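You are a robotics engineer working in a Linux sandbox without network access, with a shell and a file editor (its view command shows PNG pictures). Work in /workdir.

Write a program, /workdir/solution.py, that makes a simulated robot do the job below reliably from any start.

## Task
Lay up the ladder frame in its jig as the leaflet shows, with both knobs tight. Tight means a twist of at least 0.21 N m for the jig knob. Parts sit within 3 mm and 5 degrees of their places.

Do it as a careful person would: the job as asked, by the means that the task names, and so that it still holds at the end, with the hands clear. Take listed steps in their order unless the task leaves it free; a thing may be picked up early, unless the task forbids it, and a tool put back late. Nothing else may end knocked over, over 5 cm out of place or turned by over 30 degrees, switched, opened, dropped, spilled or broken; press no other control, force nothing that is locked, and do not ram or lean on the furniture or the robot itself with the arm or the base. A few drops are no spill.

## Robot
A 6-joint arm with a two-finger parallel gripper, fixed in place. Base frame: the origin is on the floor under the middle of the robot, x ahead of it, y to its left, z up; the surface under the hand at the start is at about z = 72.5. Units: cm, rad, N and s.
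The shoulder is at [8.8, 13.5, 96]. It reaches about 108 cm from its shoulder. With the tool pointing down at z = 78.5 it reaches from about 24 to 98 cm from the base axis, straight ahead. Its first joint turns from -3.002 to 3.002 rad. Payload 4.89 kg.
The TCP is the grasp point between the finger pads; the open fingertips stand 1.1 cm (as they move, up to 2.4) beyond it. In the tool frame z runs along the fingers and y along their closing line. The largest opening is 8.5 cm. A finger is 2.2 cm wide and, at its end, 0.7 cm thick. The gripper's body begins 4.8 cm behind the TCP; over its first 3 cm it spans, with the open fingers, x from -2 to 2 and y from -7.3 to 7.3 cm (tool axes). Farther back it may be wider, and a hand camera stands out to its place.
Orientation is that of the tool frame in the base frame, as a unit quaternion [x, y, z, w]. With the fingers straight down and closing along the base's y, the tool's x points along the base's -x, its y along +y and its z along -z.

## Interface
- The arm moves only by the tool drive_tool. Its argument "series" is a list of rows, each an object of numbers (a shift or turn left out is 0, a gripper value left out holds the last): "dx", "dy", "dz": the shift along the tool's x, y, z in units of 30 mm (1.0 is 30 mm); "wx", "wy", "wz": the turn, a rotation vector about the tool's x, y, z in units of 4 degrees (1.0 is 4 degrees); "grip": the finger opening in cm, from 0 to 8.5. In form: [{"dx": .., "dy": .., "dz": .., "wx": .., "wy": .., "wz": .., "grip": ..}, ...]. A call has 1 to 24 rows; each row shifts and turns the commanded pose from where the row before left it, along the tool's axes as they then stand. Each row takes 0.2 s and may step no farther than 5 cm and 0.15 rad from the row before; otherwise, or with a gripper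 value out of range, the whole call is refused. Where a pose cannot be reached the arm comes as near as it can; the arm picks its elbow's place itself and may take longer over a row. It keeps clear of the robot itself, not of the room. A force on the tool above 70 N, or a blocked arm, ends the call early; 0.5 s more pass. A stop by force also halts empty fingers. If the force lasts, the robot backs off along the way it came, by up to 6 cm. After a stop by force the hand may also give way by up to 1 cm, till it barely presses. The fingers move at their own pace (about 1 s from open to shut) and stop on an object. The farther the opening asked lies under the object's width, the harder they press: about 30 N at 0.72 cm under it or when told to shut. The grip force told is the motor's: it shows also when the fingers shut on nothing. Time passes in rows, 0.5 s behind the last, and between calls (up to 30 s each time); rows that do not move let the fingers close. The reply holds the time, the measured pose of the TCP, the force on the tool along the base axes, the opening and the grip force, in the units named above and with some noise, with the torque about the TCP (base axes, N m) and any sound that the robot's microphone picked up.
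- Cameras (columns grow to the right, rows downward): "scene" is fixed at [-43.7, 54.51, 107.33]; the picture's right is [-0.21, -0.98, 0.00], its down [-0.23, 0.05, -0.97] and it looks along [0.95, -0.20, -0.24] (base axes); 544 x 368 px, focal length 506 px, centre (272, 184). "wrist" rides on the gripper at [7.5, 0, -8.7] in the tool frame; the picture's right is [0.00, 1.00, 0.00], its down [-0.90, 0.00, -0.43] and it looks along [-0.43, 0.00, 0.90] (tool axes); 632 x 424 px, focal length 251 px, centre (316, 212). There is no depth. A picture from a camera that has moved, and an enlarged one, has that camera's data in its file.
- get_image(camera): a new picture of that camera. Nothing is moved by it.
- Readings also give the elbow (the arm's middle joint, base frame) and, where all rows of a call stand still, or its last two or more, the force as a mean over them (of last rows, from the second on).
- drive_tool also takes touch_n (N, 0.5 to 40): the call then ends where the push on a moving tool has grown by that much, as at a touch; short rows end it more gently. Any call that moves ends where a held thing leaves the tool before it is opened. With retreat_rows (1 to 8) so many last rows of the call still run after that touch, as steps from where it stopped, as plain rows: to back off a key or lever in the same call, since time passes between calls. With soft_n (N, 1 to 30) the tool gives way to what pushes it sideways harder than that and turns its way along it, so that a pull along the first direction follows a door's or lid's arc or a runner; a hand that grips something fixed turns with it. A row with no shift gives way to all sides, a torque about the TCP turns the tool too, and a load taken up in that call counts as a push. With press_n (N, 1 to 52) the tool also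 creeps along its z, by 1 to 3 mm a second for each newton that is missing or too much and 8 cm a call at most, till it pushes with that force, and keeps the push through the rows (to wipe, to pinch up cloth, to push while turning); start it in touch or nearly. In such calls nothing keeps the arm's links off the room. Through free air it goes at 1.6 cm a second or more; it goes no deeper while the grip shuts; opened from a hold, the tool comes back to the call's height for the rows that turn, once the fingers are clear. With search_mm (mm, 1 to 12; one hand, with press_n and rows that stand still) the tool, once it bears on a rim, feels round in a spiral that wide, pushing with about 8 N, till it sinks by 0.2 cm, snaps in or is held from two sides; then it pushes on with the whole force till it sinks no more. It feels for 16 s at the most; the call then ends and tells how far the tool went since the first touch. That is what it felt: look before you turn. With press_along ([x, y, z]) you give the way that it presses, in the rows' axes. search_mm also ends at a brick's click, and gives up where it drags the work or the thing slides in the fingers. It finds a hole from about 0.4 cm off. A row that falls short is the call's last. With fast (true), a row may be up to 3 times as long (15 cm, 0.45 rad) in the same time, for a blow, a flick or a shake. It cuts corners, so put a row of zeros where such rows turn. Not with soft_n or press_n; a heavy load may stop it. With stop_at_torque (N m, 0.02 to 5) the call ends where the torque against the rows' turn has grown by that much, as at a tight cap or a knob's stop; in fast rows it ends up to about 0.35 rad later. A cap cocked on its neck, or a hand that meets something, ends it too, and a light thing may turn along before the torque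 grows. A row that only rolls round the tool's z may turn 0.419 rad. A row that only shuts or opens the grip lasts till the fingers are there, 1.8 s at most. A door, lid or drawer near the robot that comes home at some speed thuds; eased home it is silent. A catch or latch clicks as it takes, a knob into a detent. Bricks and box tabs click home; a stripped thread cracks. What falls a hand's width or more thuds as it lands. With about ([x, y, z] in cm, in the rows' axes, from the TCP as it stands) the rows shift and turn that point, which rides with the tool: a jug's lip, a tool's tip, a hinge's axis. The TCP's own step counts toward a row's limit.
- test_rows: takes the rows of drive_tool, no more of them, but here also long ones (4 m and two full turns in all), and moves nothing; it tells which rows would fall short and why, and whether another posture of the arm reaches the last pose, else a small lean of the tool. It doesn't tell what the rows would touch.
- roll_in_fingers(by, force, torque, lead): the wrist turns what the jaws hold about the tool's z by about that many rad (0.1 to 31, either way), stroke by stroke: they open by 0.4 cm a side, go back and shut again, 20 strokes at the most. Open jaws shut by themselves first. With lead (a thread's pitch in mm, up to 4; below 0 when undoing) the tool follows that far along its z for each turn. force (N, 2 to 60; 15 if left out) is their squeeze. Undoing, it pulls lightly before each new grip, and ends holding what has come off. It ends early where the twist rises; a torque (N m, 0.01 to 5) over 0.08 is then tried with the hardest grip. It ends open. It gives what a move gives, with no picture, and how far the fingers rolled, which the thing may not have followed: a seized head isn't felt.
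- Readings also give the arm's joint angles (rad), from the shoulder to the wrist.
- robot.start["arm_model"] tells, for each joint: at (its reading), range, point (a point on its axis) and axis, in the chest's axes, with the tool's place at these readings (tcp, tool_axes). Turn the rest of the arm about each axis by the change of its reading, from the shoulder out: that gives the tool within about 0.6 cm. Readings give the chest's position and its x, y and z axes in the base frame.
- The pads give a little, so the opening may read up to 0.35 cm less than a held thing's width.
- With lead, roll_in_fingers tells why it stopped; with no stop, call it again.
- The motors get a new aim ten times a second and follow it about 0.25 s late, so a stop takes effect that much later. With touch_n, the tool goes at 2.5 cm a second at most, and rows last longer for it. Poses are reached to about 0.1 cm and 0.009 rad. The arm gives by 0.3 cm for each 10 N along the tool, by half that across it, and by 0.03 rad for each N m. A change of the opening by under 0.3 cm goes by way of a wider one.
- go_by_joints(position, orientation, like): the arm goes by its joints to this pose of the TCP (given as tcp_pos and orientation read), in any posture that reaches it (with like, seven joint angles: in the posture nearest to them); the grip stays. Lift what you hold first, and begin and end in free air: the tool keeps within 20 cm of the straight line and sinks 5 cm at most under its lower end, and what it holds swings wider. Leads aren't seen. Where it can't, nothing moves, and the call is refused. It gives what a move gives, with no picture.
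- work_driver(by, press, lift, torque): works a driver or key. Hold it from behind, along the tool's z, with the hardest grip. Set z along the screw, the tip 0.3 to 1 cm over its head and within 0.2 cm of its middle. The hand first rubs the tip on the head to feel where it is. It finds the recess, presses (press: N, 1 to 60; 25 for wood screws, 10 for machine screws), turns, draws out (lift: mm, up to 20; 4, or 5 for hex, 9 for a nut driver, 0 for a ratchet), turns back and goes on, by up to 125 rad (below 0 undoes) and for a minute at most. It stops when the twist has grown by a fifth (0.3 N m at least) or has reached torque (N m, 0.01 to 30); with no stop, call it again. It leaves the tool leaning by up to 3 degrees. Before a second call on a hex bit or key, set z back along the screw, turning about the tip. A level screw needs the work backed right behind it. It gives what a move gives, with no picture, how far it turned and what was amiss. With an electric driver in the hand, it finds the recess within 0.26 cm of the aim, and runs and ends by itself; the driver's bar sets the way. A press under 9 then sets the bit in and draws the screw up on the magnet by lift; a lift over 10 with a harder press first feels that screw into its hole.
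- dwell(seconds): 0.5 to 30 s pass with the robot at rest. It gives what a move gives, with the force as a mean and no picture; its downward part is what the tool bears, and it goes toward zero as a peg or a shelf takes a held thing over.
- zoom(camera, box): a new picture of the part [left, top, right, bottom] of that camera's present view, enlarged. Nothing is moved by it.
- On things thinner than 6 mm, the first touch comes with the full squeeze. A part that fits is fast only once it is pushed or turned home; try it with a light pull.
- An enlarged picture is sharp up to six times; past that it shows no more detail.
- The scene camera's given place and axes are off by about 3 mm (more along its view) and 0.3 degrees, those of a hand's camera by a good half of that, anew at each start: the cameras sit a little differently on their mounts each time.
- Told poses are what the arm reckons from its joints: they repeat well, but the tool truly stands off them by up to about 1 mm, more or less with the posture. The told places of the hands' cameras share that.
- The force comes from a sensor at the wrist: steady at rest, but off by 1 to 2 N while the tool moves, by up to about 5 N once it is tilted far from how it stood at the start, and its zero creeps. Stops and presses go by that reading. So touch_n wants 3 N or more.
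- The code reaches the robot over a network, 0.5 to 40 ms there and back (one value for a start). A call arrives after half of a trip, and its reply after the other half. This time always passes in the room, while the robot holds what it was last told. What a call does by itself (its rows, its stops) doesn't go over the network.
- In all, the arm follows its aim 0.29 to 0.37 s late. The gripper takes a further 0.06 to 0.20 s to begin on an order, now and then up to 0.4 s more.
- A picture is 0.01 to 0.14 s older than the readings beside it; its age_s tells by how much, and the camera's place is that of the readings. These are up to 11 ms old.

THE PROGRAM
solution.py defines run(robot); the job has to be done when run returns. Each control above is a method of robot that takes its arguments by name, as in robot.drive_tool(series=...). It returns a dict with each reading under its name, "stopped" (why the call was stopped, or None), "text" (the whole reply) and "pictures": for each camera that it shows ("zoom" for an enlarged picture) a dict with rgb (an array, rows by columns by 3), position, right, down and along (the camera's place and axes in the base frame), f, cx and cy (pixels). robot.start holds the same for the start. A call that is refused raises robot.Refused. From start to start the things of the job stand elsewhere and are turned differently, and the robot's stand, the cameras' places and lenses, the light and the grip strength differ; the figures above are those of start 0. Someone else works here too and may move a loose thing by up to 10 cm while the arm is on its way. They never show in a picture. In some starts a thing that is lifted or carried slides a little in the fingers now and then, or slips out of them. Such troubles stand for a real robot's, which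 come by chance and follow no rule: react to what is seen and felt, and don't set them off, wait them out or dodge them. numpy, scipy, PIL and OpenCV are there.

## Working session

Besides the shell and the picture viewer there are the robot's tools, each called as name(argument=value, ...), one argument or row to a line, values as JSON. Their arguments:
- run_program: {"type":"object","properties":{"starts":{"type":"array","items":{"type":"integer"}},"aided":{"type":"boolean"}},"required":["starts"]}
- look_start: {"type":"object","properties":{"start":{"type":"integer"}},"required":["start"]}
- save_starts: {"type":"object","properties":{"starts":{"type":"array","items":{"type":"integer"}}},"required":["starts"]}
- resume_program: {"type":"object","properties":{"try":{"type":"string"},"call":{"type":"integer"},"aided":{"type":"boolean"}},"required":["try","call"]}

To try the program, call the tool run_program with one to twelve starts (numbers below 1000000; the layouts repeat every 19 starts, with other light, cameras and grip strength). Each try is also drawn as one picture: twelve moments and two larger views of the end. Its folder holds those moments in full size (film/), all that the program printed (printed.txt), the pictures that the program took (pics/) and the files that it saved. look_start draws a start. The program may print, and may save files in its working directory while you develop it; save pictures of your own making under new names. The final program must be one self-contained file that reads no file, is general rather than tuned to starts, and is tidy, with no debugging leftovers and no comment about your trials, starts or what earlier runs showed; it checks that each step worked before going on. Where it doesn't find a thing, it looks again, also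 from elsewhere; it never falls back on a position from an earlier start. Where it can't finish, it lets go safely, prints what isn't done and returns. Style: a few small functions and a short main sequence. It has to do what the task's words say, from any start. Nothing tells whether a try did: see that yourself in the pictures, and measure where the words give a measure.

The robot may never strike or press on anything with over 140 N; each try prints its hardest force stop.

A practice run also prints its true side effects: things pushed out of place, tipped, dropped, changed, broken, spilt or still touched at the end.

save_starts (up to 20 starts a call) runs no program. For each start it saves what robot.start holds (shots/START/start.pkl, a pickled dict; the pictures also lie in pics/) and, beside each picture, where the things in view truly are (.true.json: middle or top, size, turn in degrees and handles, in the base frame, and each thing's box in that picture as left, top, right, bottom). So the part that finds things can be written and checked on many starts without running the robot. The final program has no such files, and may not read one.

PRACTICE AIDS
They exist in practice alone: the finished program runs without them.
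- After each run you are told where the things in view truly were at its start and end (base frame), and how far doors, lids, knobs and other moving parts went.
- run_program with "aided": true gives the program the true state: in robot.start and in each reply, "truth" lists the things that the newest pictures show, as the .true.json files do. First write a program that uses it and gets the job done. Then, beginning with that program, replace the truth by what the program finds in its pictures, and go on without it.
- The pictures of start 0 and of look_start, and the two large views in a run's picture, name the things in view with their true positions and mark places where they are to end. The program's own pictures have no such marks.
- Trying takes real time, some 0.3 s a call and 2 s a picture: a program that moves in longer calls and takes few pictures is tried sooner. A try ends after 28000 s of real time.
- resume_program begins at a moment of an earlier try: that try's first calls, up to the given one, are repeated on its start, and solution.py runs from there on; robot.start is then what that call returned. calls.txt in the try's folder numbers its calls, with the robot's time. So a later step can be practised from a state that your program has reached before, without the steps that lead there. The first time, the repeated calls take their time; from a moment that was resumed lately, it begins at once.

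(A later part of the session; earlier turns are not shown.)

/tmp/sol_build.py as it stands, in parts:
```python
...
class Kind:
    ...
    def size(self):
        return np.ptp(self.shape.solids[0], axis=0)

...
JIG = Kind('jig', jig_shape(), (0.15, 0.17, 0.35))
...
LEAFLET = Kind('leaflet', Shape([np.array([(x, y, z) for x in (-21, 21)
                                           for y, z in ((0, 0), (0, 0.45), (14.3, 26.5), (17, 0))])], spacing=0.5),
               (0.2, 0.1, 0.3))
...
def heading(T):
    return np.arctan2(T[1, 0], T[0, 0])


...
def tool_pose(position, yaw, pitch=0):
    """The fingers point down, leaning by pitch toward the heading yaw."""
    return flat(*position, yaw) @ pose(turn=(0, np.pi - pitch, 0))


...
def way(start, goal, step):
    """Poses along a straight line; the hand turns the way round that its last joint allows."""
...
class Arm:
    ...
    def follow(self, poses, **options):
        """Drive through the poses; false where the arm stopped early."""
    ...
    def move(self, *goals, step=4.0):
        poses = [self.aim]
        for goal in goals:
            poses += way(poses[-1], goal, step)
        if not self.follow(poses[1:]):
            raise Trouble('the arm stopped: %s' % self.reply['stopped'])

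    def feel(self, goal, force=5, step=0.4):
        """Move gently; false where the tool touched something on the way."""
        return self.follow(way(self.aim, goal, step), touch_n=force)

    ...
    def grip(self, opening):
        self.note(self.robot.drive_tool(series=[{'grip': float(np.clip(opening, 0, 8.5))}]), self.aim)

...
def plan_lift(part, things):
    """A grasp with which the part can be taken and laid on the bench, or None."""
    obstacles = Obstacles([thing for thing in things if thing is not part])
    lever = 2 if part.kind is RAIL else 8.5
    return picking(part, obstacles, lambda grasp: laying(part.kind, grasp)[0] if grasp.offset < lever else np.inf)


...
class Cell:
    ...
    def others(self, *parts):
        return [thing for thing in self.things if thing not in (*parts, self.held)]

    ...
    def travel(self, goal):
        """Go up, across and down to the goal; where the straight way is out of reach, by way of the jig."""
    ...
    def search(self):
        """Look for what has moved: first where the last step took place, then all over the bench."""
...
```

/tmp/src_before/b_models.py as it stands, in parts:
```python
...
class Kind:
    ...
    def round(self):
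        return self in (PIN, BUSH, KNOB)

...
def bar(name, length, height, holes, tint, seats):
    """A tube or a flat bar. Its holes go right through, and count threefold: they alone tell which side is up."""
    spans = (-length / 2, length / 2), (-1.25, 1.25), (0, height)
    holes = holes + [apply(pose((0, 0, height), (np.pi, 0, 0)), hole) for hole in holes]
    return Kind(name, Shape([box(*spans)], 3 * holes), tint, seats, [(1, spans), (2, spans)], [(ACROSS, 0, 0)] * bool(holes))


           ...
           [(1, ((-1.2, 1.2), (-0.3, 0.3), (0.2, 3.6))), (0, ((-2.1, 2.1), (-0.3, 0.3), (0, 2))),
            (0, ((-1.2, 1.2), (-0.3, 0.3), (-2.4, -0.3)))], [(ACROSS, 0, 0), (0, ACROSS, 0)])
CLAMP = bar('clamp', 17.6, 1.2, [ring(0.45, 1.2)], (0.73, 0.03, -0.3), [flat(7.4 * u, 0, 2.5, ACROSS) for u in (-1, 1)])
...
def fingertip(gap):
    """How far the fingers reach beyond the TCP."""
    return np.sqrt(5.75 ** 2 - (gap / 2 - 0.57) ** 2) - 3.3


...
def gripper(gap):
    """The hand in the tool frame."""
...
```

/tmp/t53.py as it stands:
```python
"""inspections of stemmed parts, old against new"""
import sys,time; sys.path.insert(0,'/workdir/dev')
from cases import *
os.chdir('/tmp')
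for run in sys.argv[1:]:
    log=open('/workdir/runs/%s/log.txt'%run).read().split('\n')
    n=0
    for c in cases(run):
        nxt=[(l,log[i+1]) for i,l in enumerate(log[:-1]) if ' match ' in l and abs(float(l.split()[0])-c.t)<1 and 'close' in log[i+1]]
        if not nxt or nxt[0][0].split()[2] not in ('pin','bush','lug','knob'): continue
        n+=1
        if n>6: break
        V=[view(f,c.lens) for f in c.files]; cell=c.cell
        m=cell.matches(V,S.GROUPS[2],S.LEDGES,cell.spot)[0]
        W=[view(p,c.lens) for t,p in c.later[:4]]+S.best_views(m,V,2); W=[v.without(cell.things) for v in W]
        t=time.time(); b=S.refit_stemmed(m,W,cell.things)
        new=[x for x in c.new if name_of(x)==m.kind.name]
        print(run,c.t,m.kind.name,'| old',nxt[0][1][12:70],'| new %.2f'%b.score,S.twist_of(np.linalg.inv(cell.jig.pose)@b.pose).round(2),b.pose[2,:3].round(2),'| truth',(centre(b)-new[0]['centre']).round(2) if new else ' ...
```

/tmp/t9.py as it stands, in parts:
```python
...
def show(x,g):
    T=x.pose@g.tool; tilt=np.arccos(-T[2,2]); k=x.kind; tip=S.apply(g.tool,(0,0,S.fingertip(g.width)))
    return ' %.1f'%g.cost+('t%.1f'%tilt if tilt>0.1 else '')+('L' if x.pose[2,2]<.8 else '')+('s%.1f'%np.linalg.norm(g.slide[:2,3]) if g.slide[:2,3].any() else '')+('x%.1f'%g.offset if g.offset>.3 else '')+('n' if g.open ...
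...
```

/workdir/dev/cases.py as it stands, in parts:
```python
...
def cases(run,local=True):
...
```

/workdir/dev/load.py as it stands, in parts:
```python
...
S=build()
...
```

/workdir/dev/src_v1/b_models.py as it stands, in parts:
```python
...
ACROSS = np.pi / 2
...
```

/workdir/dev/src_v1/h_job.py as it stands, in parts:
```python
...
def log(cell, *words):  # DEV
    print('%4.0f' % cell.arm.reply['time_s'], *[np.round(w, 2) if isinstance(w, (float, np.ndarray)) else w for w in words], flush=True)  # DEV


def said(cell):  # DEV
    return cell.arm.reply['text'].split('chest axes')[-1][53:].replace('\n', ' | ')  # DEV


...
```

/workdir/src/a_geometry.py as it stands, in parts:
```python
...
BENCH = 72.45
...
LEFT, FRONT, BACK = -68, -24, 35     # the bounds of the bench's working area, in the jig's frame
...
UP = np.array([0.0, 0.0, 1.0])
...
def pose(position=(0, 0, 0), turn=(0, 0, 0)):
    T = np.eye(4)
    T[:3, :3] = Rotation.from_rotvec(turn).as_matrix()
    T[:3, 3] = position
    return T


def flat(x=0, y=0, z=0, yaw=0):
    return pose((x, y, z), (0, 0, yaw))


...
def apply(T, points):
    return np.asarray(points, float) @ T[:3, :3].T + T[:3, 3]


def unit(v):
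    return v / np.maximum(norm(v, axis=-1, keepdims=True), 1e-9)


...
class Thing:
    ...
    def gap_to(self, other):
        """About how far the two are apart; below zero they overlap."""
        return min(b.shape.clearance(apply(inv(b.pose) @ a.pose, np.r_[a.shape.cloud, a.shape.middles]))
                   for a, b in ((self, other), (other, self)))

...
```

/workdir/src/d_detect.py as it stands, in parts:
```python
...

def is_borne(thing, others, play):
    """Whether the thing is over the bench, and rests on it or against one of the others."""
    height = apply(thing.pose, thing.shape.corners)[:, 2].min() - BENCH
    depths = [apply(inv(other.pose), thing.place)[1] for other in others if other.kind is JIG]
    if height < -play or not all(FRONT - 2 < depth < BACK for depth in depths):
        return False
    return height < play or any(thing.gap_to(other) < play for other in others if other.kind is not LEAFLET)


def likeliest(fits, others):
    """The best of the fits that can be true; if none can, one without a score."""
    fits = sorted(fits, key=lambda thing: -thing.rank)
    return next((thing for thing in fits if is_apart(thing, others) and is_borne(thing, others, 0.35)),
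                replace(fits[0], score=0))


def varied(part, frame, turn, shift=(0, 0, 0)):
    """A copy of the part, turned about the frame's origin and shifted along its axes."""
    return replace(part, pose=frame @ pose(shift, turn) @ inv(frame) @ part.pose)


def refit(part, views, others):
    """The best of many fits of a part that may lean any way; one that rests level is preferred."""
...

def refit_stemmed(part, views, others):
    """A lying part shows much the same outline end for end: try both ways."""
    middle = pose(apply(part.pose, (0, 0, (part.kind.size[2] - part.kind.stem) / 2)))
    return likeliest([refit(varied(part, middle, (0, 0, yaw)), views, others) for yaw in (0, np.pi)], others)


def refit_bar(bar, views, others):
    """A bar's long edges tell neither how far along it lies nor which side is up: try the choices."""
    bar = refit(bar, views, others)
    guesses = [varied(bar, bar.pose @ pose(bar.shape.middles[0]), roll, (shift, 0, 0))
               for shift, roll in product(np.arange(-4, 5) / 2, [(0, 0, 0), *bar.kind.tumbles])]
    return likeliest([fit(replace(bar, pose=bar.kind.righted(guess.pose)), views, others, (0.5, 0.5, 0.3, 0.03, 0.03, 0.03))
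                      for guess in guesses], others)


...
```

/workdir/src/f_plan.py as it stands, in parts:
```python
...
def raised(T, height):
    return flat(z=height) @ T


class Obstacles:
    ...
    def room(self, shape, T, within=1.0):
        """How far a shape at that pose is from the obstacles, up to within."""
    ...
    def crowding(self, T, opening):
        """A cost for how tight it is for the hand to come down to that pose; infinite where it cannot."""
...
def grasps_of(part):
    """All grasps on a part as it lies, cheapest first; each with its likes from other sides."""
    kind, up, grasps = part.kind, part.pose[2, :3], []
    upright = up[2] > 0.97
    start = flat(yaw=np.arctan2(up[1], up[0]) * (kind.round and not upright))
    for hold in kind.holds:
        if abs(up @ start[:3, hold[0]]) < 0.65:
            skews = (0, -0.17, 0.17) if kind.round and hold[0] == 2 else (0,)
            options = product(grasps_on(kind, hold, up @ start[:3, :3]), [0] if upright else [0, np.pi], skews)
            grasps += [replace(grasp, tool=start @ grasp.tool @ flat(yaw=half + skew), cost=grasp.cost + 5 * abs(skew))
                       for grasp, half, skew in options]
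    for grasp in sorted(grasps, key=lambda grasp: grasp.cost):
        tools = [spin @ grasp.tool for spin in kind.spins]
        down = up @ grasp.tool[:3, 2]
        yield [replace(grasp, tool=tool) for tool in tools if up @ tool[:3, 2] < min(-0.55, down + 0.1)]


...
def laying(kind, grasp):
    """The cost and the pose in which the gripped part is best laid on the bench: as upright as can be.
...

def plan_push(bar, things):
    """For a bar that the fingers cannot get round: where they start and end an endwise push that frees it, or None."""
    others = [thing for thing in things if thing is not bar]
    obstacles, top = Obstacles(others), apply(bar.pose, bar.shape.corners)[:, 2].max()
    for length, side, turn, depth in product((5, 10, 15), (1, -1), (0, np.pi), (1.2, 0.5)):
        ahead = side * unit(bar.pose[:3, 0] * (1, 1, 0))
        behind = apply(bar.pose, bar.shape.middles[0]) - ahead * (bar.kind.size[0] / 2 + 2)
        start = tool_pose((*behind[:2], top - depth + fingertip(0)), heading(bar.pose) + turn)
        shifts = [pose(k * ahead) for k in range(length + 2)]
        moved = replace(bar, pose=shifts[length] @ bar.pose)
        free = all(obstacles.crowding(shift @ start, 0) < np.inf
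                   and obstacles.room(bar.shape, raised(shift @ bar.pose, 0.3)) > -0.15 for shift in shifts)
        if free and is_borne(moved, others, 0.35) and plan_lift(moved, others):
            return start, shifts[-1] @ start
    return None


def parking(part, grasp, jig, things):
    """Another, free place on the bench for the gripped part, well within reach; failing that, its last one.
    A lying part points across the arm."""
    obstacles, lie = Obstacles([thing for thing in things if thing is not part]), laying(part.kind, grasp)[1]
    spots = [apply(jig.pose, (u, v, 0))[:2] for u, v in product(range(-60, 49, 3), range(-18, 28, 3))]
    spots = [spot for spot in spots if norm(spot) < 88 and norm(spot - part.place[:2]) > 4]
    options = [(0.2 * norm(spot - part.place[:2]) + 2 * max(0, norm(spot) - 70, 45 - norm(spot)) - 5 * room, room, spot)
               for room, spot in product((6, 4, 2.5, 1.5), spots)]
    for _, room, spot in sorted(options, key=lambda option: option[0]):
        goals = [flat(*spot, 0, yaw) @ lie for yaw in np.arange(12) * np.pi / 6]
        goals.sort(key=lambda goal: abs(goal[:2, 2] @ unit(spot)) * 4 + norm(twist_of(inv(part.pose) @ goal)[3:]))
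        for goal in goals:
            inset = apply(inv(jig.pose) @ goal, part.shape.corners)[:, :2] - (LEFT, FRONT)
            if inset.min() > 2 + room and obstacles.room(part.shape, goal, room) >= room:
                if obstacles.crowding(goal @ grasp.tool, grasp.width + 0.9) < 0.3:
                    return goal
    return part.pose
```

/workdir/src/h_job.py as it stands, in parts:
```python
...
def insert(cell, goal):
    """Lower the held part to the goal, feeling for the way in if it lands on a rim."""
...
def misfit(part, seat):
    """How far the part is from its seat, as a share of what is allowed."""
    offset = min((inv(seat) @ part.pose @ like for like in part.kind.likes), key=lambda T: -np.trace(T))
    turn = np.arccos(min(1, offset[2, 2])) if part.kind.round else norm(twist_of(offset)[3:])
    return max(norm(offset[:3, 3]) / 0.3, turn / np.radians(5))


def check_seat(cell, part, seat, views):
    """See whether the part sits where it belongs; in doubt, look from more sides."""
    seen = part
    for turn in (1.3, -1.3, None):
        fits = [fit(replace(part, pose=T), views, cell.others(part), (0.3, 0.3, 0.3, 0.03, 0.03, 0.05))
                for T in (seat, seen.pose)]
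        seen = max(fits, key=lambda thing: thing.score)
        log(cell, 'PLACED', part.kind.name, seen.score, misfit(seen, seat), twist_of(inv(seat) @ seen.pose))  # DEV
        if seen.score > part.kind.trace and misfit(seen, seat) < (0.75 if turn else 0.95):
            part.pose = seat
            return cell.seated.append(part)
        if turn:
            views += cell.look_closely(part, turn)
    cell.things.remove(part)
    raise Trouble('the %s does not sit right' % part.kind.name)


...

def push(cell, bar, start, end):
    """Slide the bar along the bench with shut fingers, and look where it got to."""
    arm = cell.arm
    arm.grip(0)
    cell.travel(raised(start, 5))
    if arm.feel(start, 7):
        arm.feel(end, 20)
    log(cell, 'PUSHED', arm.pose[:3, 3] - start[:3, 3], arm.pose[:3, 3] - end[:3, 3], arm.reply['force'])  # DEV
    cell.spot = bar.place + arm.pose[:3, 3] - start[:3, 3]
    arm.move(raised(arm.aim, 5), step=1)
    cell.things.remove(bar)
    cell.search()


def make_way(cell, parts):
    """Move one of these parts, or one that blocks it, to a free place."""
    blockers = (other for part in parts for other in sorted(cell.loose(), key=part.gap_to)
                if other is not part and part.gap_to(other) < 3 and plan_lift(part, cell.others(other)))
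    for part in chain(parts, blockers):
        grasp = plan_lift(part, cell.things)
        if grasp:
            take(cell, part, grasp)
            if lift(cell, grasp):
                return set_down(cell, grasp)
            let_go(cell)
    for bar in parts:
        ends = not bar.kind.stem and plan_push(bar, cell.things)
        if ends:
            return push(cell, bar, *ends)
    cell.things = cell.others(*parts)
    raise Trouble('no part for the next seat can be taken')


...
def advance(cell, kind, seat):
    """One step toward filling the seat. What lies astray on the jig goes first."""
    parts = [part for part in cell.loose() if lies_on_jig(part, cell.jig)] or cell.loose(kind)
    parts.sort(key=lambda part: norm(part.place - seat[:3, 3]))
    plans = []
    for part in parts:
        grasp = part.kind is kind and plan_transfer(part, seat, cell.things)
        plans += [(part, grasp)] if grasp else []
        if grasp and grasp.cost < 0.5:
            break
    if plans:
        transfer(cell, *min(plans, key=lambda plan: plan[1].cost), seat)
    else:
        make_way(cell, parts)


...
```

```bash
cd /workdir; rm -rf /tmp/src_before2; cp -r src /tmp/src_before2
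python - <<'E'
import re
p='src/d_detect.py'; s=open(p).read()
s=s.replace("""    if height < -play or not all(""","""    if height < -0.6 * play or not all(""")
s=s.replace('''    """A lying part shows much the same outline end for end: try both ways."""
    middle = pose(apply(part.pose, (0, 0, (part.kind.size[2] - part.kind.stem) / 2)))
    return likeliest([refit(varied(part, middle, (0, 0, yaw)), views, others) for yaw in (0, np.pi)], others)
''','''    """A part shows much the same outline end for end: try both ways."""
    middle = pose(apply(part.pose, (0, 0, (part.kind.size[2] - part.kind.stem) / 2)))
    half_turn = np.pi * (UP if abs(part.pose[2, 2]) < 0.9 else part.pose[:3, 0])
    return likeliest([refit(varied(part, middle, turn), views, others) for turn in ((0, 0, 0), half_turn)], others)
''')
open(p,'w').write(s)
p='src/h_job.py'; s=open(p).read()
s=s.replace("""        if seen.score > part.kind.trace and misfit(seen, seat) < (0.75 if turn else 0.95):
""","""        least, most = (part.kind.proof, 0.75) if turn else (part.kind.trace, 0.95)
        if seen.score > least and misfit(seen, seat) < most:
""")
open(p,'w').write(s)
E
sh dev/make.sh; cat dev/load.py | head -40; export OMP_NUM_THREADS=1 OPENBLAS_NUM_THREADS=1; (python /tmp/t53.py 026_start6 026_start3 022_start16 023_start114 > /tmp/o1.txt 2>&1 & python /tmp/t53.py 026_start10 026_start12 023_start120 > /tmp/o2.txt 2>&1; wait); cat /tmp/o1.txt /tmp/o2.txt | cut -c1-260
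```

```text
1512 solution.py
import sys,glob,json,os,re,cv2,numpy as np,types
ROOT='/workdir'
def build(parts=None):
    src=''.join(open(f).read() for f in sorted(glob.glob(ROOT+'/src/[a-y]_*.py'))+[ROOT+'/dev/x_dev.py'])
    m=types.ModuleType('sol'); sys.modules['sol']=m; open('/tmp/sol_build.py','w').write(src); exec(compile(src,'/tmp/sol_build.py','exec'),m.__dict__); return m
S=build()
def picture(path):
    path=path.replace('.png',''); d=json.load(open(path+'.json')); d['rgb']=cv2.imread(path+'.png')[:,:,::-1].copy(); return d
MOUNT=np.eye(4); a=np.arctan2(.4326,.9016); MOUNT[:3,:3]=np.array([[0,1,0],[-np.cos(a),0,-np.sin(a)],[-np.sin(a),0,np.cos(a)]]).T; MOUNT[:3,3]=(7.5,0,-8.7)
def view(path,lens,gap=8.5):
    p=picture(path); v=S.View(p,None,lens); v.hand=S.Thing(S.gripper(gap),v.told@np.linalg.inv(MOUNT)); v.rgb=p['rgb']; v.name=os.path.basename(path); return v
def rundir(s): return ROOT+'/runs/%s_start%d'%('009' if s<10 else '010',s)
def survey(s):
    d=rundir(s); lens=np.eye(4); files=sorted(glob.glob(d+'/pics/*_wrist.png')+glob.glob(d+'/pics/*_zoom.png'))
    views=[view(f,lens) for f in files[-26:]]
    x,y,yaw=map(float,open(d+'/printed.txt').read().split()[1:4])
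    return views,lens,S.Thing(S.JIG.shape,S.flat(x,y,S.BENCH+S.PLATE,yaw),S.JIG)
def truth(s):
    out={}
    for f in glob.glob(ROOT+'/shots/%d/pics/*.true.json'%s):
        for t in json.load(open(f))['things']: out[(t['name'],tuple(t['centre']))]=t
    return list(out.values())
def draw(v,things,others=(),scale=2,hand=False):
    im=cv2.resize(v.rgb,None,fx=scale,fy=scale,interpolation=cv2.INTER_CUBIC)
    for t in things:
        for u in v.outline(t,others)[1]: cv2.circle(im,tuple(int(round(k)) for k in (u+.5)*scale-.5),1,(255,0,255),-1)
    if hand:
        h=v.hand; P=S.apply(h.pose,h.shape.points[h.shape.seen_from(S.apply(np.linalg.inv(h.pose),v.camera[:3,3]))])
        for u in v.project(P[v.shows(P)]): cv2.circle(im,tuple(int(round(k)) for k in (u+.5)*scale-.5),2,(0,255,255),-1)
    return im[:,:,::-1]
import pickle
def calibrated(s):
    views,lens,jig=survey(s); jig.pose,lens[:]=pickle.load(open(ROOT+'/dev/calib.pkl','rb'))[s]; return views,lens,jig
np.set_printoptions(precision=3,suppress=True,linewidth=170)
NAMES={'jig pin':'pin','flanged bush':'bush','side rail':'rail','slotted end tube':'end tube'}
def centre(t):
    c=t.shape.corners; return S.apply(t.pose,(c.min(0)+c.max(0))/2)
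def truedist(t,tr):
    d=[np.linalg.norm(centre(t)-x['centre']) for x in tr if t.kind.name in x['name'].replace('slotted ','')]
    return min(d) if d else -1
026_start6 620.1 lug | old  0.73 [-10.2    0.9    1.3    0.91  -0.81  -1.36] [-0.03   | new 0.73 [-10.2    0.9    1.3    0.91  -0.81  -1.36] [-0.03  0.89  0.45] | truth [ 0.04  0.15 -0.04] 65 9.6s
026_start6 695.4 lug | old  0.71 [-10.79   0.04   1.39   0.83  -0.82  -1.41] [-0.01   | new 0.71 [-10.79   0.04   1.39   0.83  -0.82  -1.41] [-0.01  0.87  0.49] | truth [ 0.06  0.18 -0.01] 62 10.0s
026_start6 1163.4 knob | old  0.93 [29.63 16.23 -3.49 -0.   -0.   -0.15] [ 0. -0.  1.] | new 0.89 [29.62 16.23 -2.2   3.14  0.17  0.  ] [ 0. -0. -1.] | truth   7.0s
026_start6 1598.1 knob | old  0.92 [-27.05   0.43  -3.45  -0.     0.     2.93] [0. 0. 1 | new 0.88 [-27.03   0.42  -2.17   3.14  -0.04   0.  ] [-0. -0. -1.] | truth   7.9s
026_start6 1934.7 knob | old  0.93 [-26.83   0.46  -3.42   0.    -0.    -2.99] [0. 0. 1 | new 0.89 [-26.83   0.45  -2.17   3.13   0.31   0.  ] [-0. -0. -1.] | truth   7.4s
026_start6 2241.9 knob | old  0.92 [-27.81  -1.21  -3.45  -0.    -0.    -0.14] [-0.  0. | new 0.89 [-27.79  -1.21  -2.19   3.14   0.02   0.  ] [-0. -0. -1.] | truth   7.2s
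026_start3 713.1 lug | old  0.7 [-9.69  1.74  0.76  0.84 -1.32 -1.65] [0.   0.97 0.22 | new 0.70 [-9.69  1.74  0.76  0.84 -1.32 -1.65] [0.   0.97 0.22] | truth   9.6s
026_start3 834.4 lug | old  0.71 [20.89  6.08 -1.14  0.    0.    0.89] [-0.  0.  1.] | new 0.71 [20.89  6.08 -1.14  0.    0.    0.89] [-0.  0.  1.] | truth [0.03 0.01 0.05] 0 8.9s
026_start3 1093.7 knob | old  0.36 [-15.83 -25.59  -2.27  -1.36   0.44   0.52] [-0.58 - | new 0.26 [-17.28 -24.96  -2.21   0.67   1.32   0.04] [-0.88  0.47  0.09] | truth   6.7s
026_start3 1168.0 knob | old  0.87 [ 4.34 -3.15  1.42 -0.13 -3.14 -0.  ] [-0.  0. -1.] | new 0.89 [ 4.35 -3.14  0.21 -0.    0.   -3.06] [-0.  0.  1.] | truth   8.1s
026_start3 1229.8 knob | old  0.9 [ 4.34 -3.12  0.18  0.    0.   -0.2 ] [ 0. -0.  1.] | new 0.90 [ 4.34 -3.12  0.18  0.    0.   -0.2 ] [ 0. -0.  1.] | truth   7.7s
026_start3 1290.8 knob | old  0.9 [ 4.34 -3.13  0.19  0.    0.   -0.05] [ 0. -0.  1.] | new 0.90 [ 4.34 -3.13  0.19  0.    0.   -0.05] [ 0. -0.  1.] | truth   8.4s
022_start16 891.2 bush | old  0.72 [-18.67 -12.75  -2.66  -2.01   0.     2.41] [-0.98   | new 0.72 [-18.67 -12.75  -2.66  -2.01   0.     2.41] [-0.98  0.    0.18] | truth [ 0.11 -0.02 -0.12] 82 7.1s
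022_start16 987.0 bush | old  0.81 [ 19.69 -14.13  -2.68  -1.46   0.78   1.75] [-0.98   | new 0.81 [ 19.69 -14.13  -2.68  -1.46   0.78   1.75] [-0.98  0.    0.18] | truth [-0.07 -0.1  -0.13] 82 7.9s
022_start16 1072.3 bush | old  0.7 [13.53 -8.49  3.45  0.29  1.37 -0.35] [-0.98  0.    0 | new 0.70 [13.53 -8.49  3.45  0.29  1.37 -0.35] [-0.98 -0.    0.18] | truth [-0.01 -0.02 -0.1 ] 82 8.8s
022_start16 1163.3 bush | old  0.74 [14.73  5.96  4.75 -0.    0.   -0.07] [-0.  0.  1.] | new 0.74 [14.73  5.96  4.75 -0.    0.   -0.07] [-0.  0.  1.] | truth [-0.05 -0.07 -0.24] 0 8.9s
022_start16 1226.7 lug | old  0.74 [ 6.66  3.84  1.44  0.72 -1.33 -2.39] [-0.28  0.85   | new 0.74 [ 6.67  3.84  1.45  0.72 -1.34 -2.39] [-0.28  0.86  0.44] | truth [ 0.04 -0.09 -0.08] 66 10.1s
022_start16 1297.7 lug | old  0.55 [27.72  8.43  2.26 -0.02  0.43  0.42] [-0.41  0.07   | new 0.79 [28.02  8.53  1.42 -0.31  1.55  0.31] [-1.  0. -0.] | truth [-0.05 -0.06 -0.12] 90 9.4s
023_start114 533.9 bush | old  0.8 [-20.91 -10.56  -2.58   0.05   1.39  -0.06] [-0.98  0 | new 0.80 [-20.91 -10.56  -2.58   0.05   1.39  -0.06] [-0.98  0.    0.18] | truth   8.0s
023_start114 584.8 bush | old  0.8 [-20.91 -10.55  -2.6    0.05   1.39  -0.06] [-0.98 -0 | new 0.80 [-20.91 -10.55  -2.6    0.05   1.39  -0.06] [-0.98 -0.    0.18] | truth   7.9s
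026_start10 664.6 lug | old  0.71 [-10.     0.7    1.31   0.67  -1.12  -1.61] [0.1  0. | new 0.71 [-10.     0.7    1.31   0.67  -1.12  -1.61] [0.1  0.91 0.41] | truth [-0.18  0.17 -0.06] 67 9.7s
026_start10 719.4 lug | old  0.71 [-14.15   1.62   2.87   0.47  -1.96  -1.96] [ 0.  1. | new 0.71 [-14.15   1.62   2.87   0.47  -1.96  -1.96] [ 0.  1. -0.] | truth [-0.16  0.15 -0.01] 90 9.8s
026_start10 768.4 lug | old  0.69 [-14.31   1.79   2.92   0.46  -1.97  -1.97] [ 0.  1. | new 0.69 [-14.31   1.79   2.92   0.46  -1.97  -1.97] [ 0.  1. -0.] | truth [-0.15  0.08  0.04] 90 10.0s
026_start10 843.6 lug | old  0.79 [20.88 -0.27 -3.15  1.57  0.01  0.01] [-0.  1.  0.] | new 0.79 [20.88 -0.27 -3.15  1.57  0.01  0.01] [-0.  1.  0.] | truth [-0.05  0.12  0.1 ] 90 9.5s
026_start10 880.1 lug | old  0.8 [20.89 -0.27 -3.25  1.57  0.01  0.01] [-0.  1. -0.] | new 0.80 [20.89 -0.27 -3.25  1.57  0.01  0.01] [-0.  1. -0.] | truth [-0.04  0.11  0.  ] 90 9.0s
026_start10 969.0 lug | old  0.79 [20.88 -0.27 -3.18  1.57  0.01  0.01] [-0.  1. -0.] | new 0.79 [20.88 -0.27 -3.18  1.57  0.01  0.01] [-0.  1. -0.] | truth [-0.05  0.12  0.07] 90 9.2s
026_start12 595.4 bush | old  0.82 [-13.21  14.07  -2.5   -1.96   0.11   2.35] [-0.98   | new 0.82 [-13.21  14.07  -2.5   -1.96   0.11   2.35] [-0.98  0.    0.18] | truth [0.08 0.11 0.01] 82 8.1s
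026_start12 641.4 bush | old  0.83 [ 28.13 -19.39  -2.51  -1.73   0.47   2.07] [-0.98   | new 0.83 [ 28.13 -19.39  -2.51  -1.73   0.47   2.07] [-0.98  0.    0.18] | truth [ 0.1   0.01 -0.02] 82 8.0s
026_start12 914.4 lug | old  0.79 [-7.07  3.05  0.4   0.93  1.57  1.56] [-0.  1. -0.] | new 0.79 [-7.07  3.05  0.4   0.93  1.57  1.56] [-0.  1. -0.] | truth [0.1  0.09 0.01] 90 9.8s
026_start12 946.4 lug | old  0.78 [-7.06  3.04  0.39  0.93  1.56  1.56] [-0.  1.  0.] | new 0.78 [-7.06  3.04  0.39  0.93  1.56  1.56] [-0.  1.  0.] | truth [ 0.09  0.07 -0.01] 90 9.6s
026_start12 979.0 lug | old  0.78 [-7.07  3.05  0.41  0.93  1.56  1.56] [ 0.  1. -0.] | new 0.78 [-7.07  3.05  0.41  0.93  1.56  1.56] [ 0.  1. -0.] | truth [0.1  0.08 0.01] 90 9.7s
026_start12 1013.3 lug | old  0.78 [-7.06  3.04  0.36  0.93  1.56  1.56] [-0.  1.  0.] | new 0.78 [-7.06  3.04  0.36  0.93  1.56  1.56] [-0.  1.  0.] | truth [ 0.09  0.07 -0.04] 90 9.4s
023_start120 485.0 bush | old  0.79 [39.87 -5.46 -2.59  0.09  1.39 -0.11] [-0.98  0.     | new 0.79 [39.87 -5.46 -2.59  0.09  1.39 -0.11] [-0.98  0.    0.18] | truth   7.9s
```

```bash
cd /workdir; python - <<'E'
p='src/d_detect.py'; s=open(p).read()
old=s[s.index('def is_borne'):s.index('def likeliest')]
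new='''def footing(thing, others):
    """How far the thing floats over the bench or the nearest of the others; below zero it is sunk."""
    height = apply(thing.pose, thing.shape.corners)[:, 2].min() - BENCH
    return min([height] + [thing.gap_to(other) for other in others if other.kind is not LEAFLET])


def is_borne(thing, others, play):
    """Whether the thing is over the bench, and rests on it or against one of the others."""
    height = footing(thing, [])
    depths = [apply(inv(other.pose), thing.place)[1] for other in others if other.kind is JIG]
    if height < -play or not all(FRONT - 2 < depth < BACK for depth in depths):
        return False
    return height < play or footing(thing, others) < play


'''
s=s.replace(old,new)
old=s[s.index('def refit_stemmed'):s.index('def refit_bar')]
new='''def refit_stemmed(part, views, others):
    """A part shows much the same outline end for end: try both ways, and see which of them rests better."""
    middle = pose(apply(part.pose, (0, 0, (part.kind.size[2] - part.kind.stem) / 2)))
    half_turn = np.pi * (UP if abs(part.pose[2, 2]) < 0.9 else part.pose[:3, 0])
    fits = [refit(varied(part, middle, turn), views, others) for turn in ((0, 0, 0), half_turn)]
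    return max(fits, key=lambda thing: thing.score - 0.4 * max(0, abs(footing(thing, others)) - 0.05))


'''
s=s.replace(old,new)
open(p,'w').write(s)
E
export OMP_NUM_THREADS=1 OPENBLAS_NUM_THREADS=1; cp /tmp/o1.txt /tmp/p1.txt; cp /tmp/o2.txt /tmp/p2.txt;  (python /tmp/t53.py 026_start6 026_start3 022_start16 023_start114 > /tmp/o1.txt 2>&1 & python /tmp/t53.py 026_start10 026_start12 023_start120 021_start14 021_start15 020_start7 020_start8 > /tmp/o2.txt 2>&1; wait); cat /tmp/o1.txt /tmp/o2.txt | cut -c1-260
```

```text
026_start6 620.1 lug | old  0.73 [-10.2    0.9    1.3    0.91  -0.81  -1.36] [-0.03   | new 0.73 [-10.2    0.9    1.3    0.91  -0.81  -1.36] [-0.03  0.89  0.45] | truth [ 0.04  0.15 -0.04] 65 10.0s
026_start6 695.4 lug | old  0.71 [-10.79   0.04   1.39   0.83  -0.82  -1.41] [-0.01   | new 0.71 [-10.79   0.04   1.39   0.83  -0.82  -1.41] [-0.01  0.87  0.49] | truth [ 0.06  0.18 -0.01] 62 7.2s
026_start6 1163.4 knob | old  0.93 [29.63 16.23 -3.49 -0.   -0.   -0.15] [ 0. -0.  1.] | new 0.89 [29.62 16.23 -2.2   3.14  0.17  0.  ] [ 0. -0. -1.] | truth   6.0s
026_start6 1598.1 knob | old  0.92 [-27.05   0.43  -3.45  -0.     0.     2.93] [0. 0. 1 | new 0.88 [-27.03   0.42  -2.17   3.14  -0.04   0.  ] [-0. -0. -1.] | truth   5.2s
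026_start6 1934.7 knob | old  0.93 [-26.83   0.46  -3.42   0.    -0.    -2.99] [0. 0. 1 | new 0.89 [-26.83   0.45  -2.17   3.13   0.31   0.  ] [-0. -0. -1.] | truth   5.6s
026_start6 2241.9 knob | old  0.92 [-27.81  -1.21  -3.45  -0.    -0.    -0.14] [-0.  0. | new 0.89 [-27.79  -1.21  -2.19   3.14   0.02   0.  ] [-0. -0. -1.] | truth   6.2s
026_start3 713.1 lug | old  0.7 [-9.69  1.74  0.76  0.84 -1.32 -1.65] [0.   0.97 0.22 | new 0.70 [-9.69  1.74  0.76  0.84 -1.32 -1.65] [0.   0.97 0.22] | truth   7.7s
026_start3 834.4 lug | old  0.71 [20.89  6.08 -1.14  0.    0.    0.89] [-0.  0.  1.] | new 0.71 [20.89  6.08 -1.14  0.    0.    0.89] [-0.  0.  1.] | truth [0.03 0.01 0.05] 0 7.9s
026_start3 1093.7 knob | old  0.36 [-15.83 -25.59  -2.27  -1.36   0.44   0.52] [-0.58 - | new 0.36 [-15.83 -25.59  -2.27  -1.36   0.44   0.52] [-0.58 -0.8   0.16] | truth   5.2s
026_start3 1168.0 knob | old  0.87 [ 4.34 -3.15  1.42 -0.13 -3.14 -0.  ] [-0.  0. -1.] | new 0.87 [ 4.34 -3.15  1.42 -0.13 -3.14 -0.  ] [-0.  0. -1.] | truth   6.3s
026_start3 1229.8 knob | old  0.9 [ 4.34 -3.12  0.18  0.    0.   -0.2 ] [ 0. -0.  1.] | new 0.86 [ 4.33 -3.13  1.38 -3.13  0.28  0.  ] [ 0. -0. -1.] | truth   6.5s
026_start3 1290.8 knob | old  0.9 [ 4.34 -3.13  0.19  0.    0.   -0.05] [ 0. -0.  1.] | new 0.87 [ 4.35 -3.12  1.39 -3.14  0.04  0.  ] [ 0.  0. -1.] | truth   5.6s
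022_start16 891.2 bush | old  0.72 [-18.67 -12.75  -2.66  -2.01   0.     2.41] [-0.98   | new 0.72 [-18.67 -12.75  -2.66  -2.01   0.     2.41] [-0.98  0.    0.18] | truth [ 0.11 -0.02 -0.12] 82 5.8s
022_start16 987.0 bush | old  0.81 [ 19.69 -14.13  -2.68  -1.46   0.78   1.75] [-0.98   | new 0.81 [ 19.69 -14.13  -2.68  -1.46   0.78   1.75] [-0.98  0.    0.18] | truth [-0.07 -0.1  -0.13] 82 6.5s
022_start16 1072.3 bush | old  0.7 [13.53 -8.49  3.45  0.29  1.37 -0.35] [-0.98  0.    0 | new 0.70 [13.53 -8.49  3.45  0.29  1.37 -0.35] [-0.98 -0.    0.18] | truth [-0.01 -0.02 -0.1 ] 82 7.0s
022_start16 1163.3 bush | old  0.74 [14.73  5.96  4.75 -0.    0.   -0.07] [-0.  0.  1.] | new 0.74 [14.73  5.96  4.75 -0.    0.   -0.07] [-0.  0.  1.] | truth [-0.05 -0.07 -0.24] 0 5.7s
022_start16 1226.7 lug | old  0.74 [ 6.66  3.84  1.44  0.72 -1.33 -2.39] [-0.28  0.85   | new 0.74 [ 6.67  3.84  1.45  0.72 -1.34 -2.39] [-0.28  0.86  0.44] | truth [ 0.04 -0.09 -0.08] 66 7.2s
022_start16 1297.7 lug | old  0.55 [27.72  8.43  2.26 -0.02  0.43  0.42] [-0.41  0.07   | new 0.79 [28.02  8.53  1.42 -0.31  1.55  0.31] [-1.  0. -0.] | truth [-0.05 -0.06 -0.12] 90 6.8s
023_start114 533.9 bush | old  0.8 [-20.91 -10.56  -2.58   0.05   1.39  -0.06] [-0.98  0 | new 0.80 [-20.91 -10.56  -2.58   0.05   1.39  -0.06] [-0.98  0.    0.18] | truth   5.9s
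023_start114 584.8 bush | old  0.8 [-20.91 -10.55  -2.6    0.05   1.39  -0.06] [-0.98 -0 | new 0.80 [-20.91 -10.55  -2.6    0.05   1.39  -0.06] [-0.98 -0.    0.18] | truth   6.0s
026_start10 664.6 lug | old  0.71 [-10.     0.7    1.31   0.67  -1.12  -1.61] [0.1  0. | new 0.71 [-10.     0.7    1.31   0.67  -1.12  -1.61] [0.1  0.91 0.41] | truth [-0.18  0.17 -0.06] 67 10.5s
026_start10 719.4 lug | old  0.71 [-14.15   1.62   2.87   0.47  -1.96  -1.96] [ 0.  1. | new 0.71 [-14.15   1.62   2.87   0.47  -1.96  -1.96] [ 0.  1. -0.] | truth [-0.16  0.15 -0.01] 90 7.5s
026_start10 768.4 lug | old  0.69 [-14.31   1.79   2.92   0.46  -1.97  -1.97] [ 0.  1. | new 0.69 [-14.31   1.79   2.92   0.46  -1.97  -1.97] [ 0.  1. -0.] | truth [-0.15  0.08  0.04] 90 8.4s
026_start10 843.6 lug | old  0.79 [20.88 -0.27 -3.15  1.57  0.01  0.01] [-0.  1.  0.] | new 0.79 [20.88 -0.27 -3.15  1.57  0.01  0.01] [-0.  1.  0.] | truth [-0.05  0.12  0.1 ] 90 8.2s
026_start10 880.1 lug | old  0.8 [20.89 -0.27 -3.25  1.57  0.01  0.01] [-0.  1. -0.] | new 0.80 [20.89 -0.27 -3.25  1.57  0.01  0.01] [-0.  1. -0.] | truth [-0.04  0.11  0.  ] 90 8.1s
026_start10 969.0 lug | old  0.79 [20.88 -0.27 -3.18  1.57  0.01  0.01] [-0.  1. -0.] | new 0.79 [20.88 -0.27 -3.18  1.57  0.01  0.01] [-0.  1. -0.] | truth [-0.05  0.12  0.07] 90 8.2s
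026_start12 595.4 bush | old  0.82 [-13.21  14.07  -2.5   -1.96   0.11   2.35] [-0.98   | new 0.82 [-13.21  14.07  -2.5   -1.96   0.11   2.35] [-0.98  0.    0.18] | truth [0.08 0.11 0.01] 82 6.3s
026_start12 641.4 bush | old  0.83 [ 28.13 -19.39  -2.51  -1.73   0.47   2.07] [-0.98   | new 0.83 [ 28.13 -19.39  -2.51  -1.73   0.47   2.07] [-0.98  0.    0.18] | truth [ 0.1   0.01 -0.02] 82 4.7s
026_start12 914.4 lug | old  0.79 [-7.07  3.05  0.4   0.93  1.57  1.56] [-0.  1. -0.] | new 0.79 [-7.07  3.05  0.4   0.93  1.57  1.56] [-0.  1. -0.] | truth [0.1  0.09 0.01] 90 8.2s
026_start12 946.4 lug | old  0.78 [-7.06  3.04  0.39  0.93  1.56  1.56] [-0.  1.  0.] | new 0.78 [-7.06  3.04  0.39  0.93  1.56  1.56] [-0.  1.  0.] | truth [ 0.09  0.07 -0.01] 90 8.0s
026_start12 979.0 lug | old  0.78 [-7.07  3.05  0.41  0.93  1.56  1.56] [ 0.  1. -0.] | new 0.78 [-7.07  3.05  0.41  0.93  1.56  1.56] [ 0.  1. -0.] | truth [0.1  0.08 0.01] 90 6.6s
026_start12 1013.3 lug | old  0.78 [-7.06  3.04  0.36  0.93  1.56  1.56] [-0.  1.  0.] | new 0.78 [-7.06  3.04  0.36  0.93  1.56  1.56] [-0.  1.  0.] | truth [ 0.09  0.07 -0.04] 90 8.0s
023_start120 485.0 bush | old  0.79 [39.87 -5.46 -2.59  0.09  1.39 -0.11] [-0.98  0.     | new 0.79 [39.87 -5.46 -2.59  0.09  1.39 -0.11] [-0.98  0.    0.18] | truth   6.3s
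020_start8 258.2 pin | old  0.61 [-37.66 -13.11  -2.52   1.79   0.69  -1.78] [-1.     | new 0.66 [-37.82 -12.95  -2.55   1.65   1.19  -2.01] [-0.91 -0.41  0.01] | truth   5.3s
```

```bash
cd /workdir; cat > /tmp/t60.py <<'E'
import sys,time; sys.path.insert(0,'/tmp'); sys.path.insert(0,'/workdir/dev')
from t42 import *
from t9 import show
inv=np.linalg.inv
def drawing(things,extra=(),at=(0,0),k=36):
    im=np.full((700,700,3),255,np.uint8); J=inv(things[0].pose)
    px=lambda p:np.int32(np.c_[350+k*(p[:,0]-at[0]),350-k*(p[:,1]-at[1])])
    for t,col in [(t,(0,0,0)) for t in things]+[(t,(0,0,255)) for t in extra]:
        for s in t.shape.solids: cv2.polylines(im,[cv2.convexHull(px(S.apply(J@t.pose,s)))],True,col,1)
    return im
def case(run,t,kind,p,r):
    c=[c for c in cases(run) if abs(c.t-t)<2][0]; cell=c.cell
    part=S.Thing(kind.shape,cell.jig.pose@S.pose(p,r),kind,1); cell.things.append(part); return cell,part
CASES=[('026_start10',843.6,S.LUG,(20.88,-0.27,-3.3),(1.5708,0.0,0.0)),('026_start12',914.4,S.LUG,(-7.07,3.05,0.3),(0.93,1.57,1.56)),('026_start3',1168,S.KNOB,(4.34,-3.15,1.4),(-0.13,-3.139,0))]
if __name__=='__main__':
    ims=[]
    for c in CASES:
        cell,part=case(*c); ims.append(drawing(cell.things,[part],c[3][:2])); print(S.plan_lift(part,cell.things))
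    cv2.imwrite('/tmp/m.png',np.hstack(ims))
E
python /tmp/t60.py
```

```text
None
None
None
```

View /tmp/m.png

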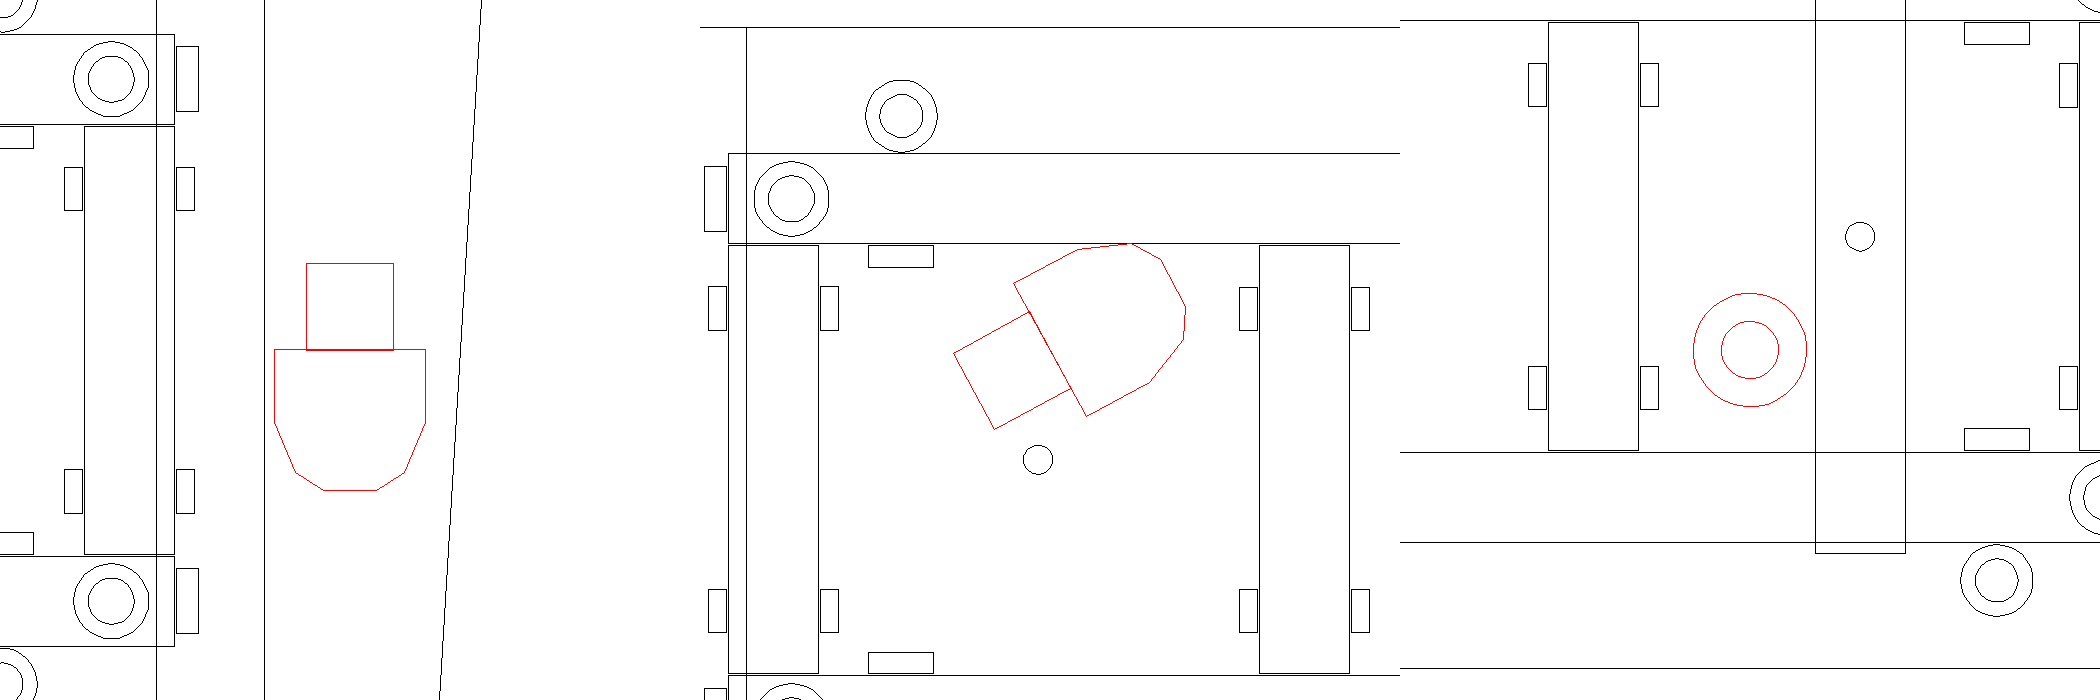

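```bash
cd /workdir; python - <<'E'
p='src/b_models.py'; s=open(p).read()
s=s.replace("""            (0, ((-1.2, 1.2), (-0.3, 0.3), (-2.4, -0.3)))], [(ACROSS, 0, 0), (0, ACROSS, 0)])""",
"""            (0, ((-1.2, 1.2), (-0.3, 0.3), (-2.4, -0.3))), (2, ((-0.35, 0.35), (-0.3, 0.3), (-2.4, 3.9)))],
           [(ACROSS, 0, 0), (0, ACROSS, 0)])""")
open(p,'w').write(s)
p='src/f_plan.py'; s=open(p).read()
old=s[s.index('def plan_push'):s.index('def parking')]
new='''def pushes(part):
    """Where shut fingers may start to slide the part, which way and how far: behind a bar's end, or on a small part."""
    middle, top = apply(part.pose, part.shape.middles[0]), apply(part.pose, part.shape.corners)[:, 2].max() + fingertip(0)
    if part.kind.stem:
        for length, angle in product((1, 2, 3, 5, 8), np.arange(12) * np.pi / 6):
            starts = [tool_pose((*middle[:2], top), heading(part.pose) + yaw) for yaw in np.arange(8) * np.pi / 4]
            yield starts, flat(yaw=heading(part.pose) + angle)[:3, 0], length
    else:
        for length, side in product((5, 10, 15), (1, -1)):
            ahead = side * unit(part.pose[:3, 0] * (1, 1, 0))
            behind = middle - ahead * (part.kind.size[0] / 2 + 1)
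            yield [tool_pose((*(behind - ahead)[:2], top - depth), heading(part.pose) + turn)
                   for turn, depth in product((0, np.pi), (1.2, 0.5))], ahead, length + 1


def plan_push(part, things):
    """For a part that the fingers cannot get round: where they start and end a push that frees it, or None."""
    others = [thing for thing in things if thing is not part]
    obstacles = Obstacles(others)
    for starts, ahead, length in pushes(part):
        shifts = [pose(k * ahead) for k in range(length + 1)]
        moved = replace(part, pose=shifts[-1] @ part.pose)
        if all(obstacles.room(part.shape, raised(shift @ part.pose, 0.3)) > -0.15 for shift in shifts):
            free = [T for T in starts if all(obstacles.crowding(shift @ T, 0) < np.inf for shift in shifts)]
            if free and is_borne(moved, others, 0.35) and plan_lift(moved, others):
                return free[0], shifts[-1] @ free[0]
    return None


'''
s=s.replace(old,new)
open(p,'w').write(s)
p='src/h_job.py'; s=open(p).read()
old=s[s.index('def push('):s.index('def make_way')]
new='''def push(cell, part, start, end):
    """Slide the part with shut fingers, and look where it got to."""
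    arm = cell.arm
    arm.grip(0)
    cell.travel(raised(start, 5))
    if part.kind.stem:
        arm.feel(raised(start, -0.3), 4)
        log(cell, 'on top', arm.pose[:3, 3] - start[:3, 3], arm.reply['force'])  # DEV
        arm.follow([arm.aim] * 3 + way(arm.aim, end @ inv(start) @ arm.aim, 0.25), press_n=6)
    elif arm.feel(start, 7):
        arm.feel(end, 20)
    log(cell, 'PUSHED', arm.pose[:3, 3] - start[:3, 3], arm.pose[:3, 3] - end[:3, 3], arm.reply['force'], said(cell))  # DEV
    cell.spot = part.place + arm.pose[:3, 3] - start[:3, 3]
    arm.move(raised(arm.aim, 5), step=1)
    cell.things.remove(part)
    cell.search()


'''
s=s.replace(old,new)
s=s.replace("""    for bar in parts:
        ends = not bar.kind.stem and plan_push(bar, cell.things)
        if ends:
            return push(cell, bar, *ends)
""","""    for part in parts:
        ends = plan_push(part, cell.things)
        if ends:
            return push(cell, part, *ends)
""")
open(p,'w').write(s)
E
cat > /tmp/t61.py <<'E'
import sys; sys.path.insert(0,'/tmp')
from t60 import *
ims=[]
for c in CASES:
    cell,part=case(*c); t=time.time(); g=S.plan_lift(part,cell.things); print('lift',g and show(part,g),time.time()-t)
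    extra=[part]
    if g: extra.append(S.Thing(S.gripper(round(g.opening,1)),part.pose@g.tool)); print(S.laying(part.kind,g)[0])
    t=time.time(); e=S.plan_push(part,cell.things); print('push',e and (inv(cell.jig.pose)@e[1]-inv(cell.jig.pose)@e[0])[:3,3],time.time()-t)
    if e:
        moved=S.replace(part,pose=e[1]@inv(e[0])@part.pose); extra.append(moved); g=S.plan_lift(moved,cell.others(part)); print(show(moved,g))
    ims.append(drawing(cell.things,extra,c[3][:2]))
cv2.imwrite('/tmp/m.png',np.hstack(ims))
E
python /tmp/t61.py
```

```text
lift  4.5Lw6.3z0.8 3.7765984535217285
3
push [ 0.866  0.5   -0.   ] 3.1165318489074707
 4.5Lw6.3z0.8
lift None 2.563530206680298
push [-1.     0.026  0.   ] 2.6878390312194824
 6.0Lnw6.3z0.8
lift None 26.570266008377075
push [0.083 0.997 0.   ] 211.31325125694275
 5.3t0.7Lnz0.4
```

```bash
cd /workdir; sed -i 's/    upright = up\[2\] > 0.97/    upright = abs(up[2]) > 0.97/; s/product((1, 2, 3, 5, 8), np.arange(12) \* np.pi \/ 6)/product((2, 3, 5, 8), np.arange(8) * np.pi \/ 4)/' src/f_plan.py; grep -n "upright = \|(2, 3, 5, 8)" src/f_plan.py; timeout 500 python /tmp/t61.py
```

```text
77:    upright = abs(up[2]) > 0.97
182:        for length, angle in product((2, 3, 5, 8), np.arange(8) * np.pi / 4):
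lift  4.5Lw6.3z0.8 6.0132269859313965
3
push [0.    2.    0.001] 5.4304375648498535
 4.5Lw6.3z0.8
lift None 4.219780206680298
push [-1.758 -0.954  0.001] 5.492218017578125
 4.9Lw6.3z0.8
lift None 21.973673582077026
push [0.165 1.993 0.   ] 15.84873342514038
 5.2t0.8Ls1.2z0.4
```

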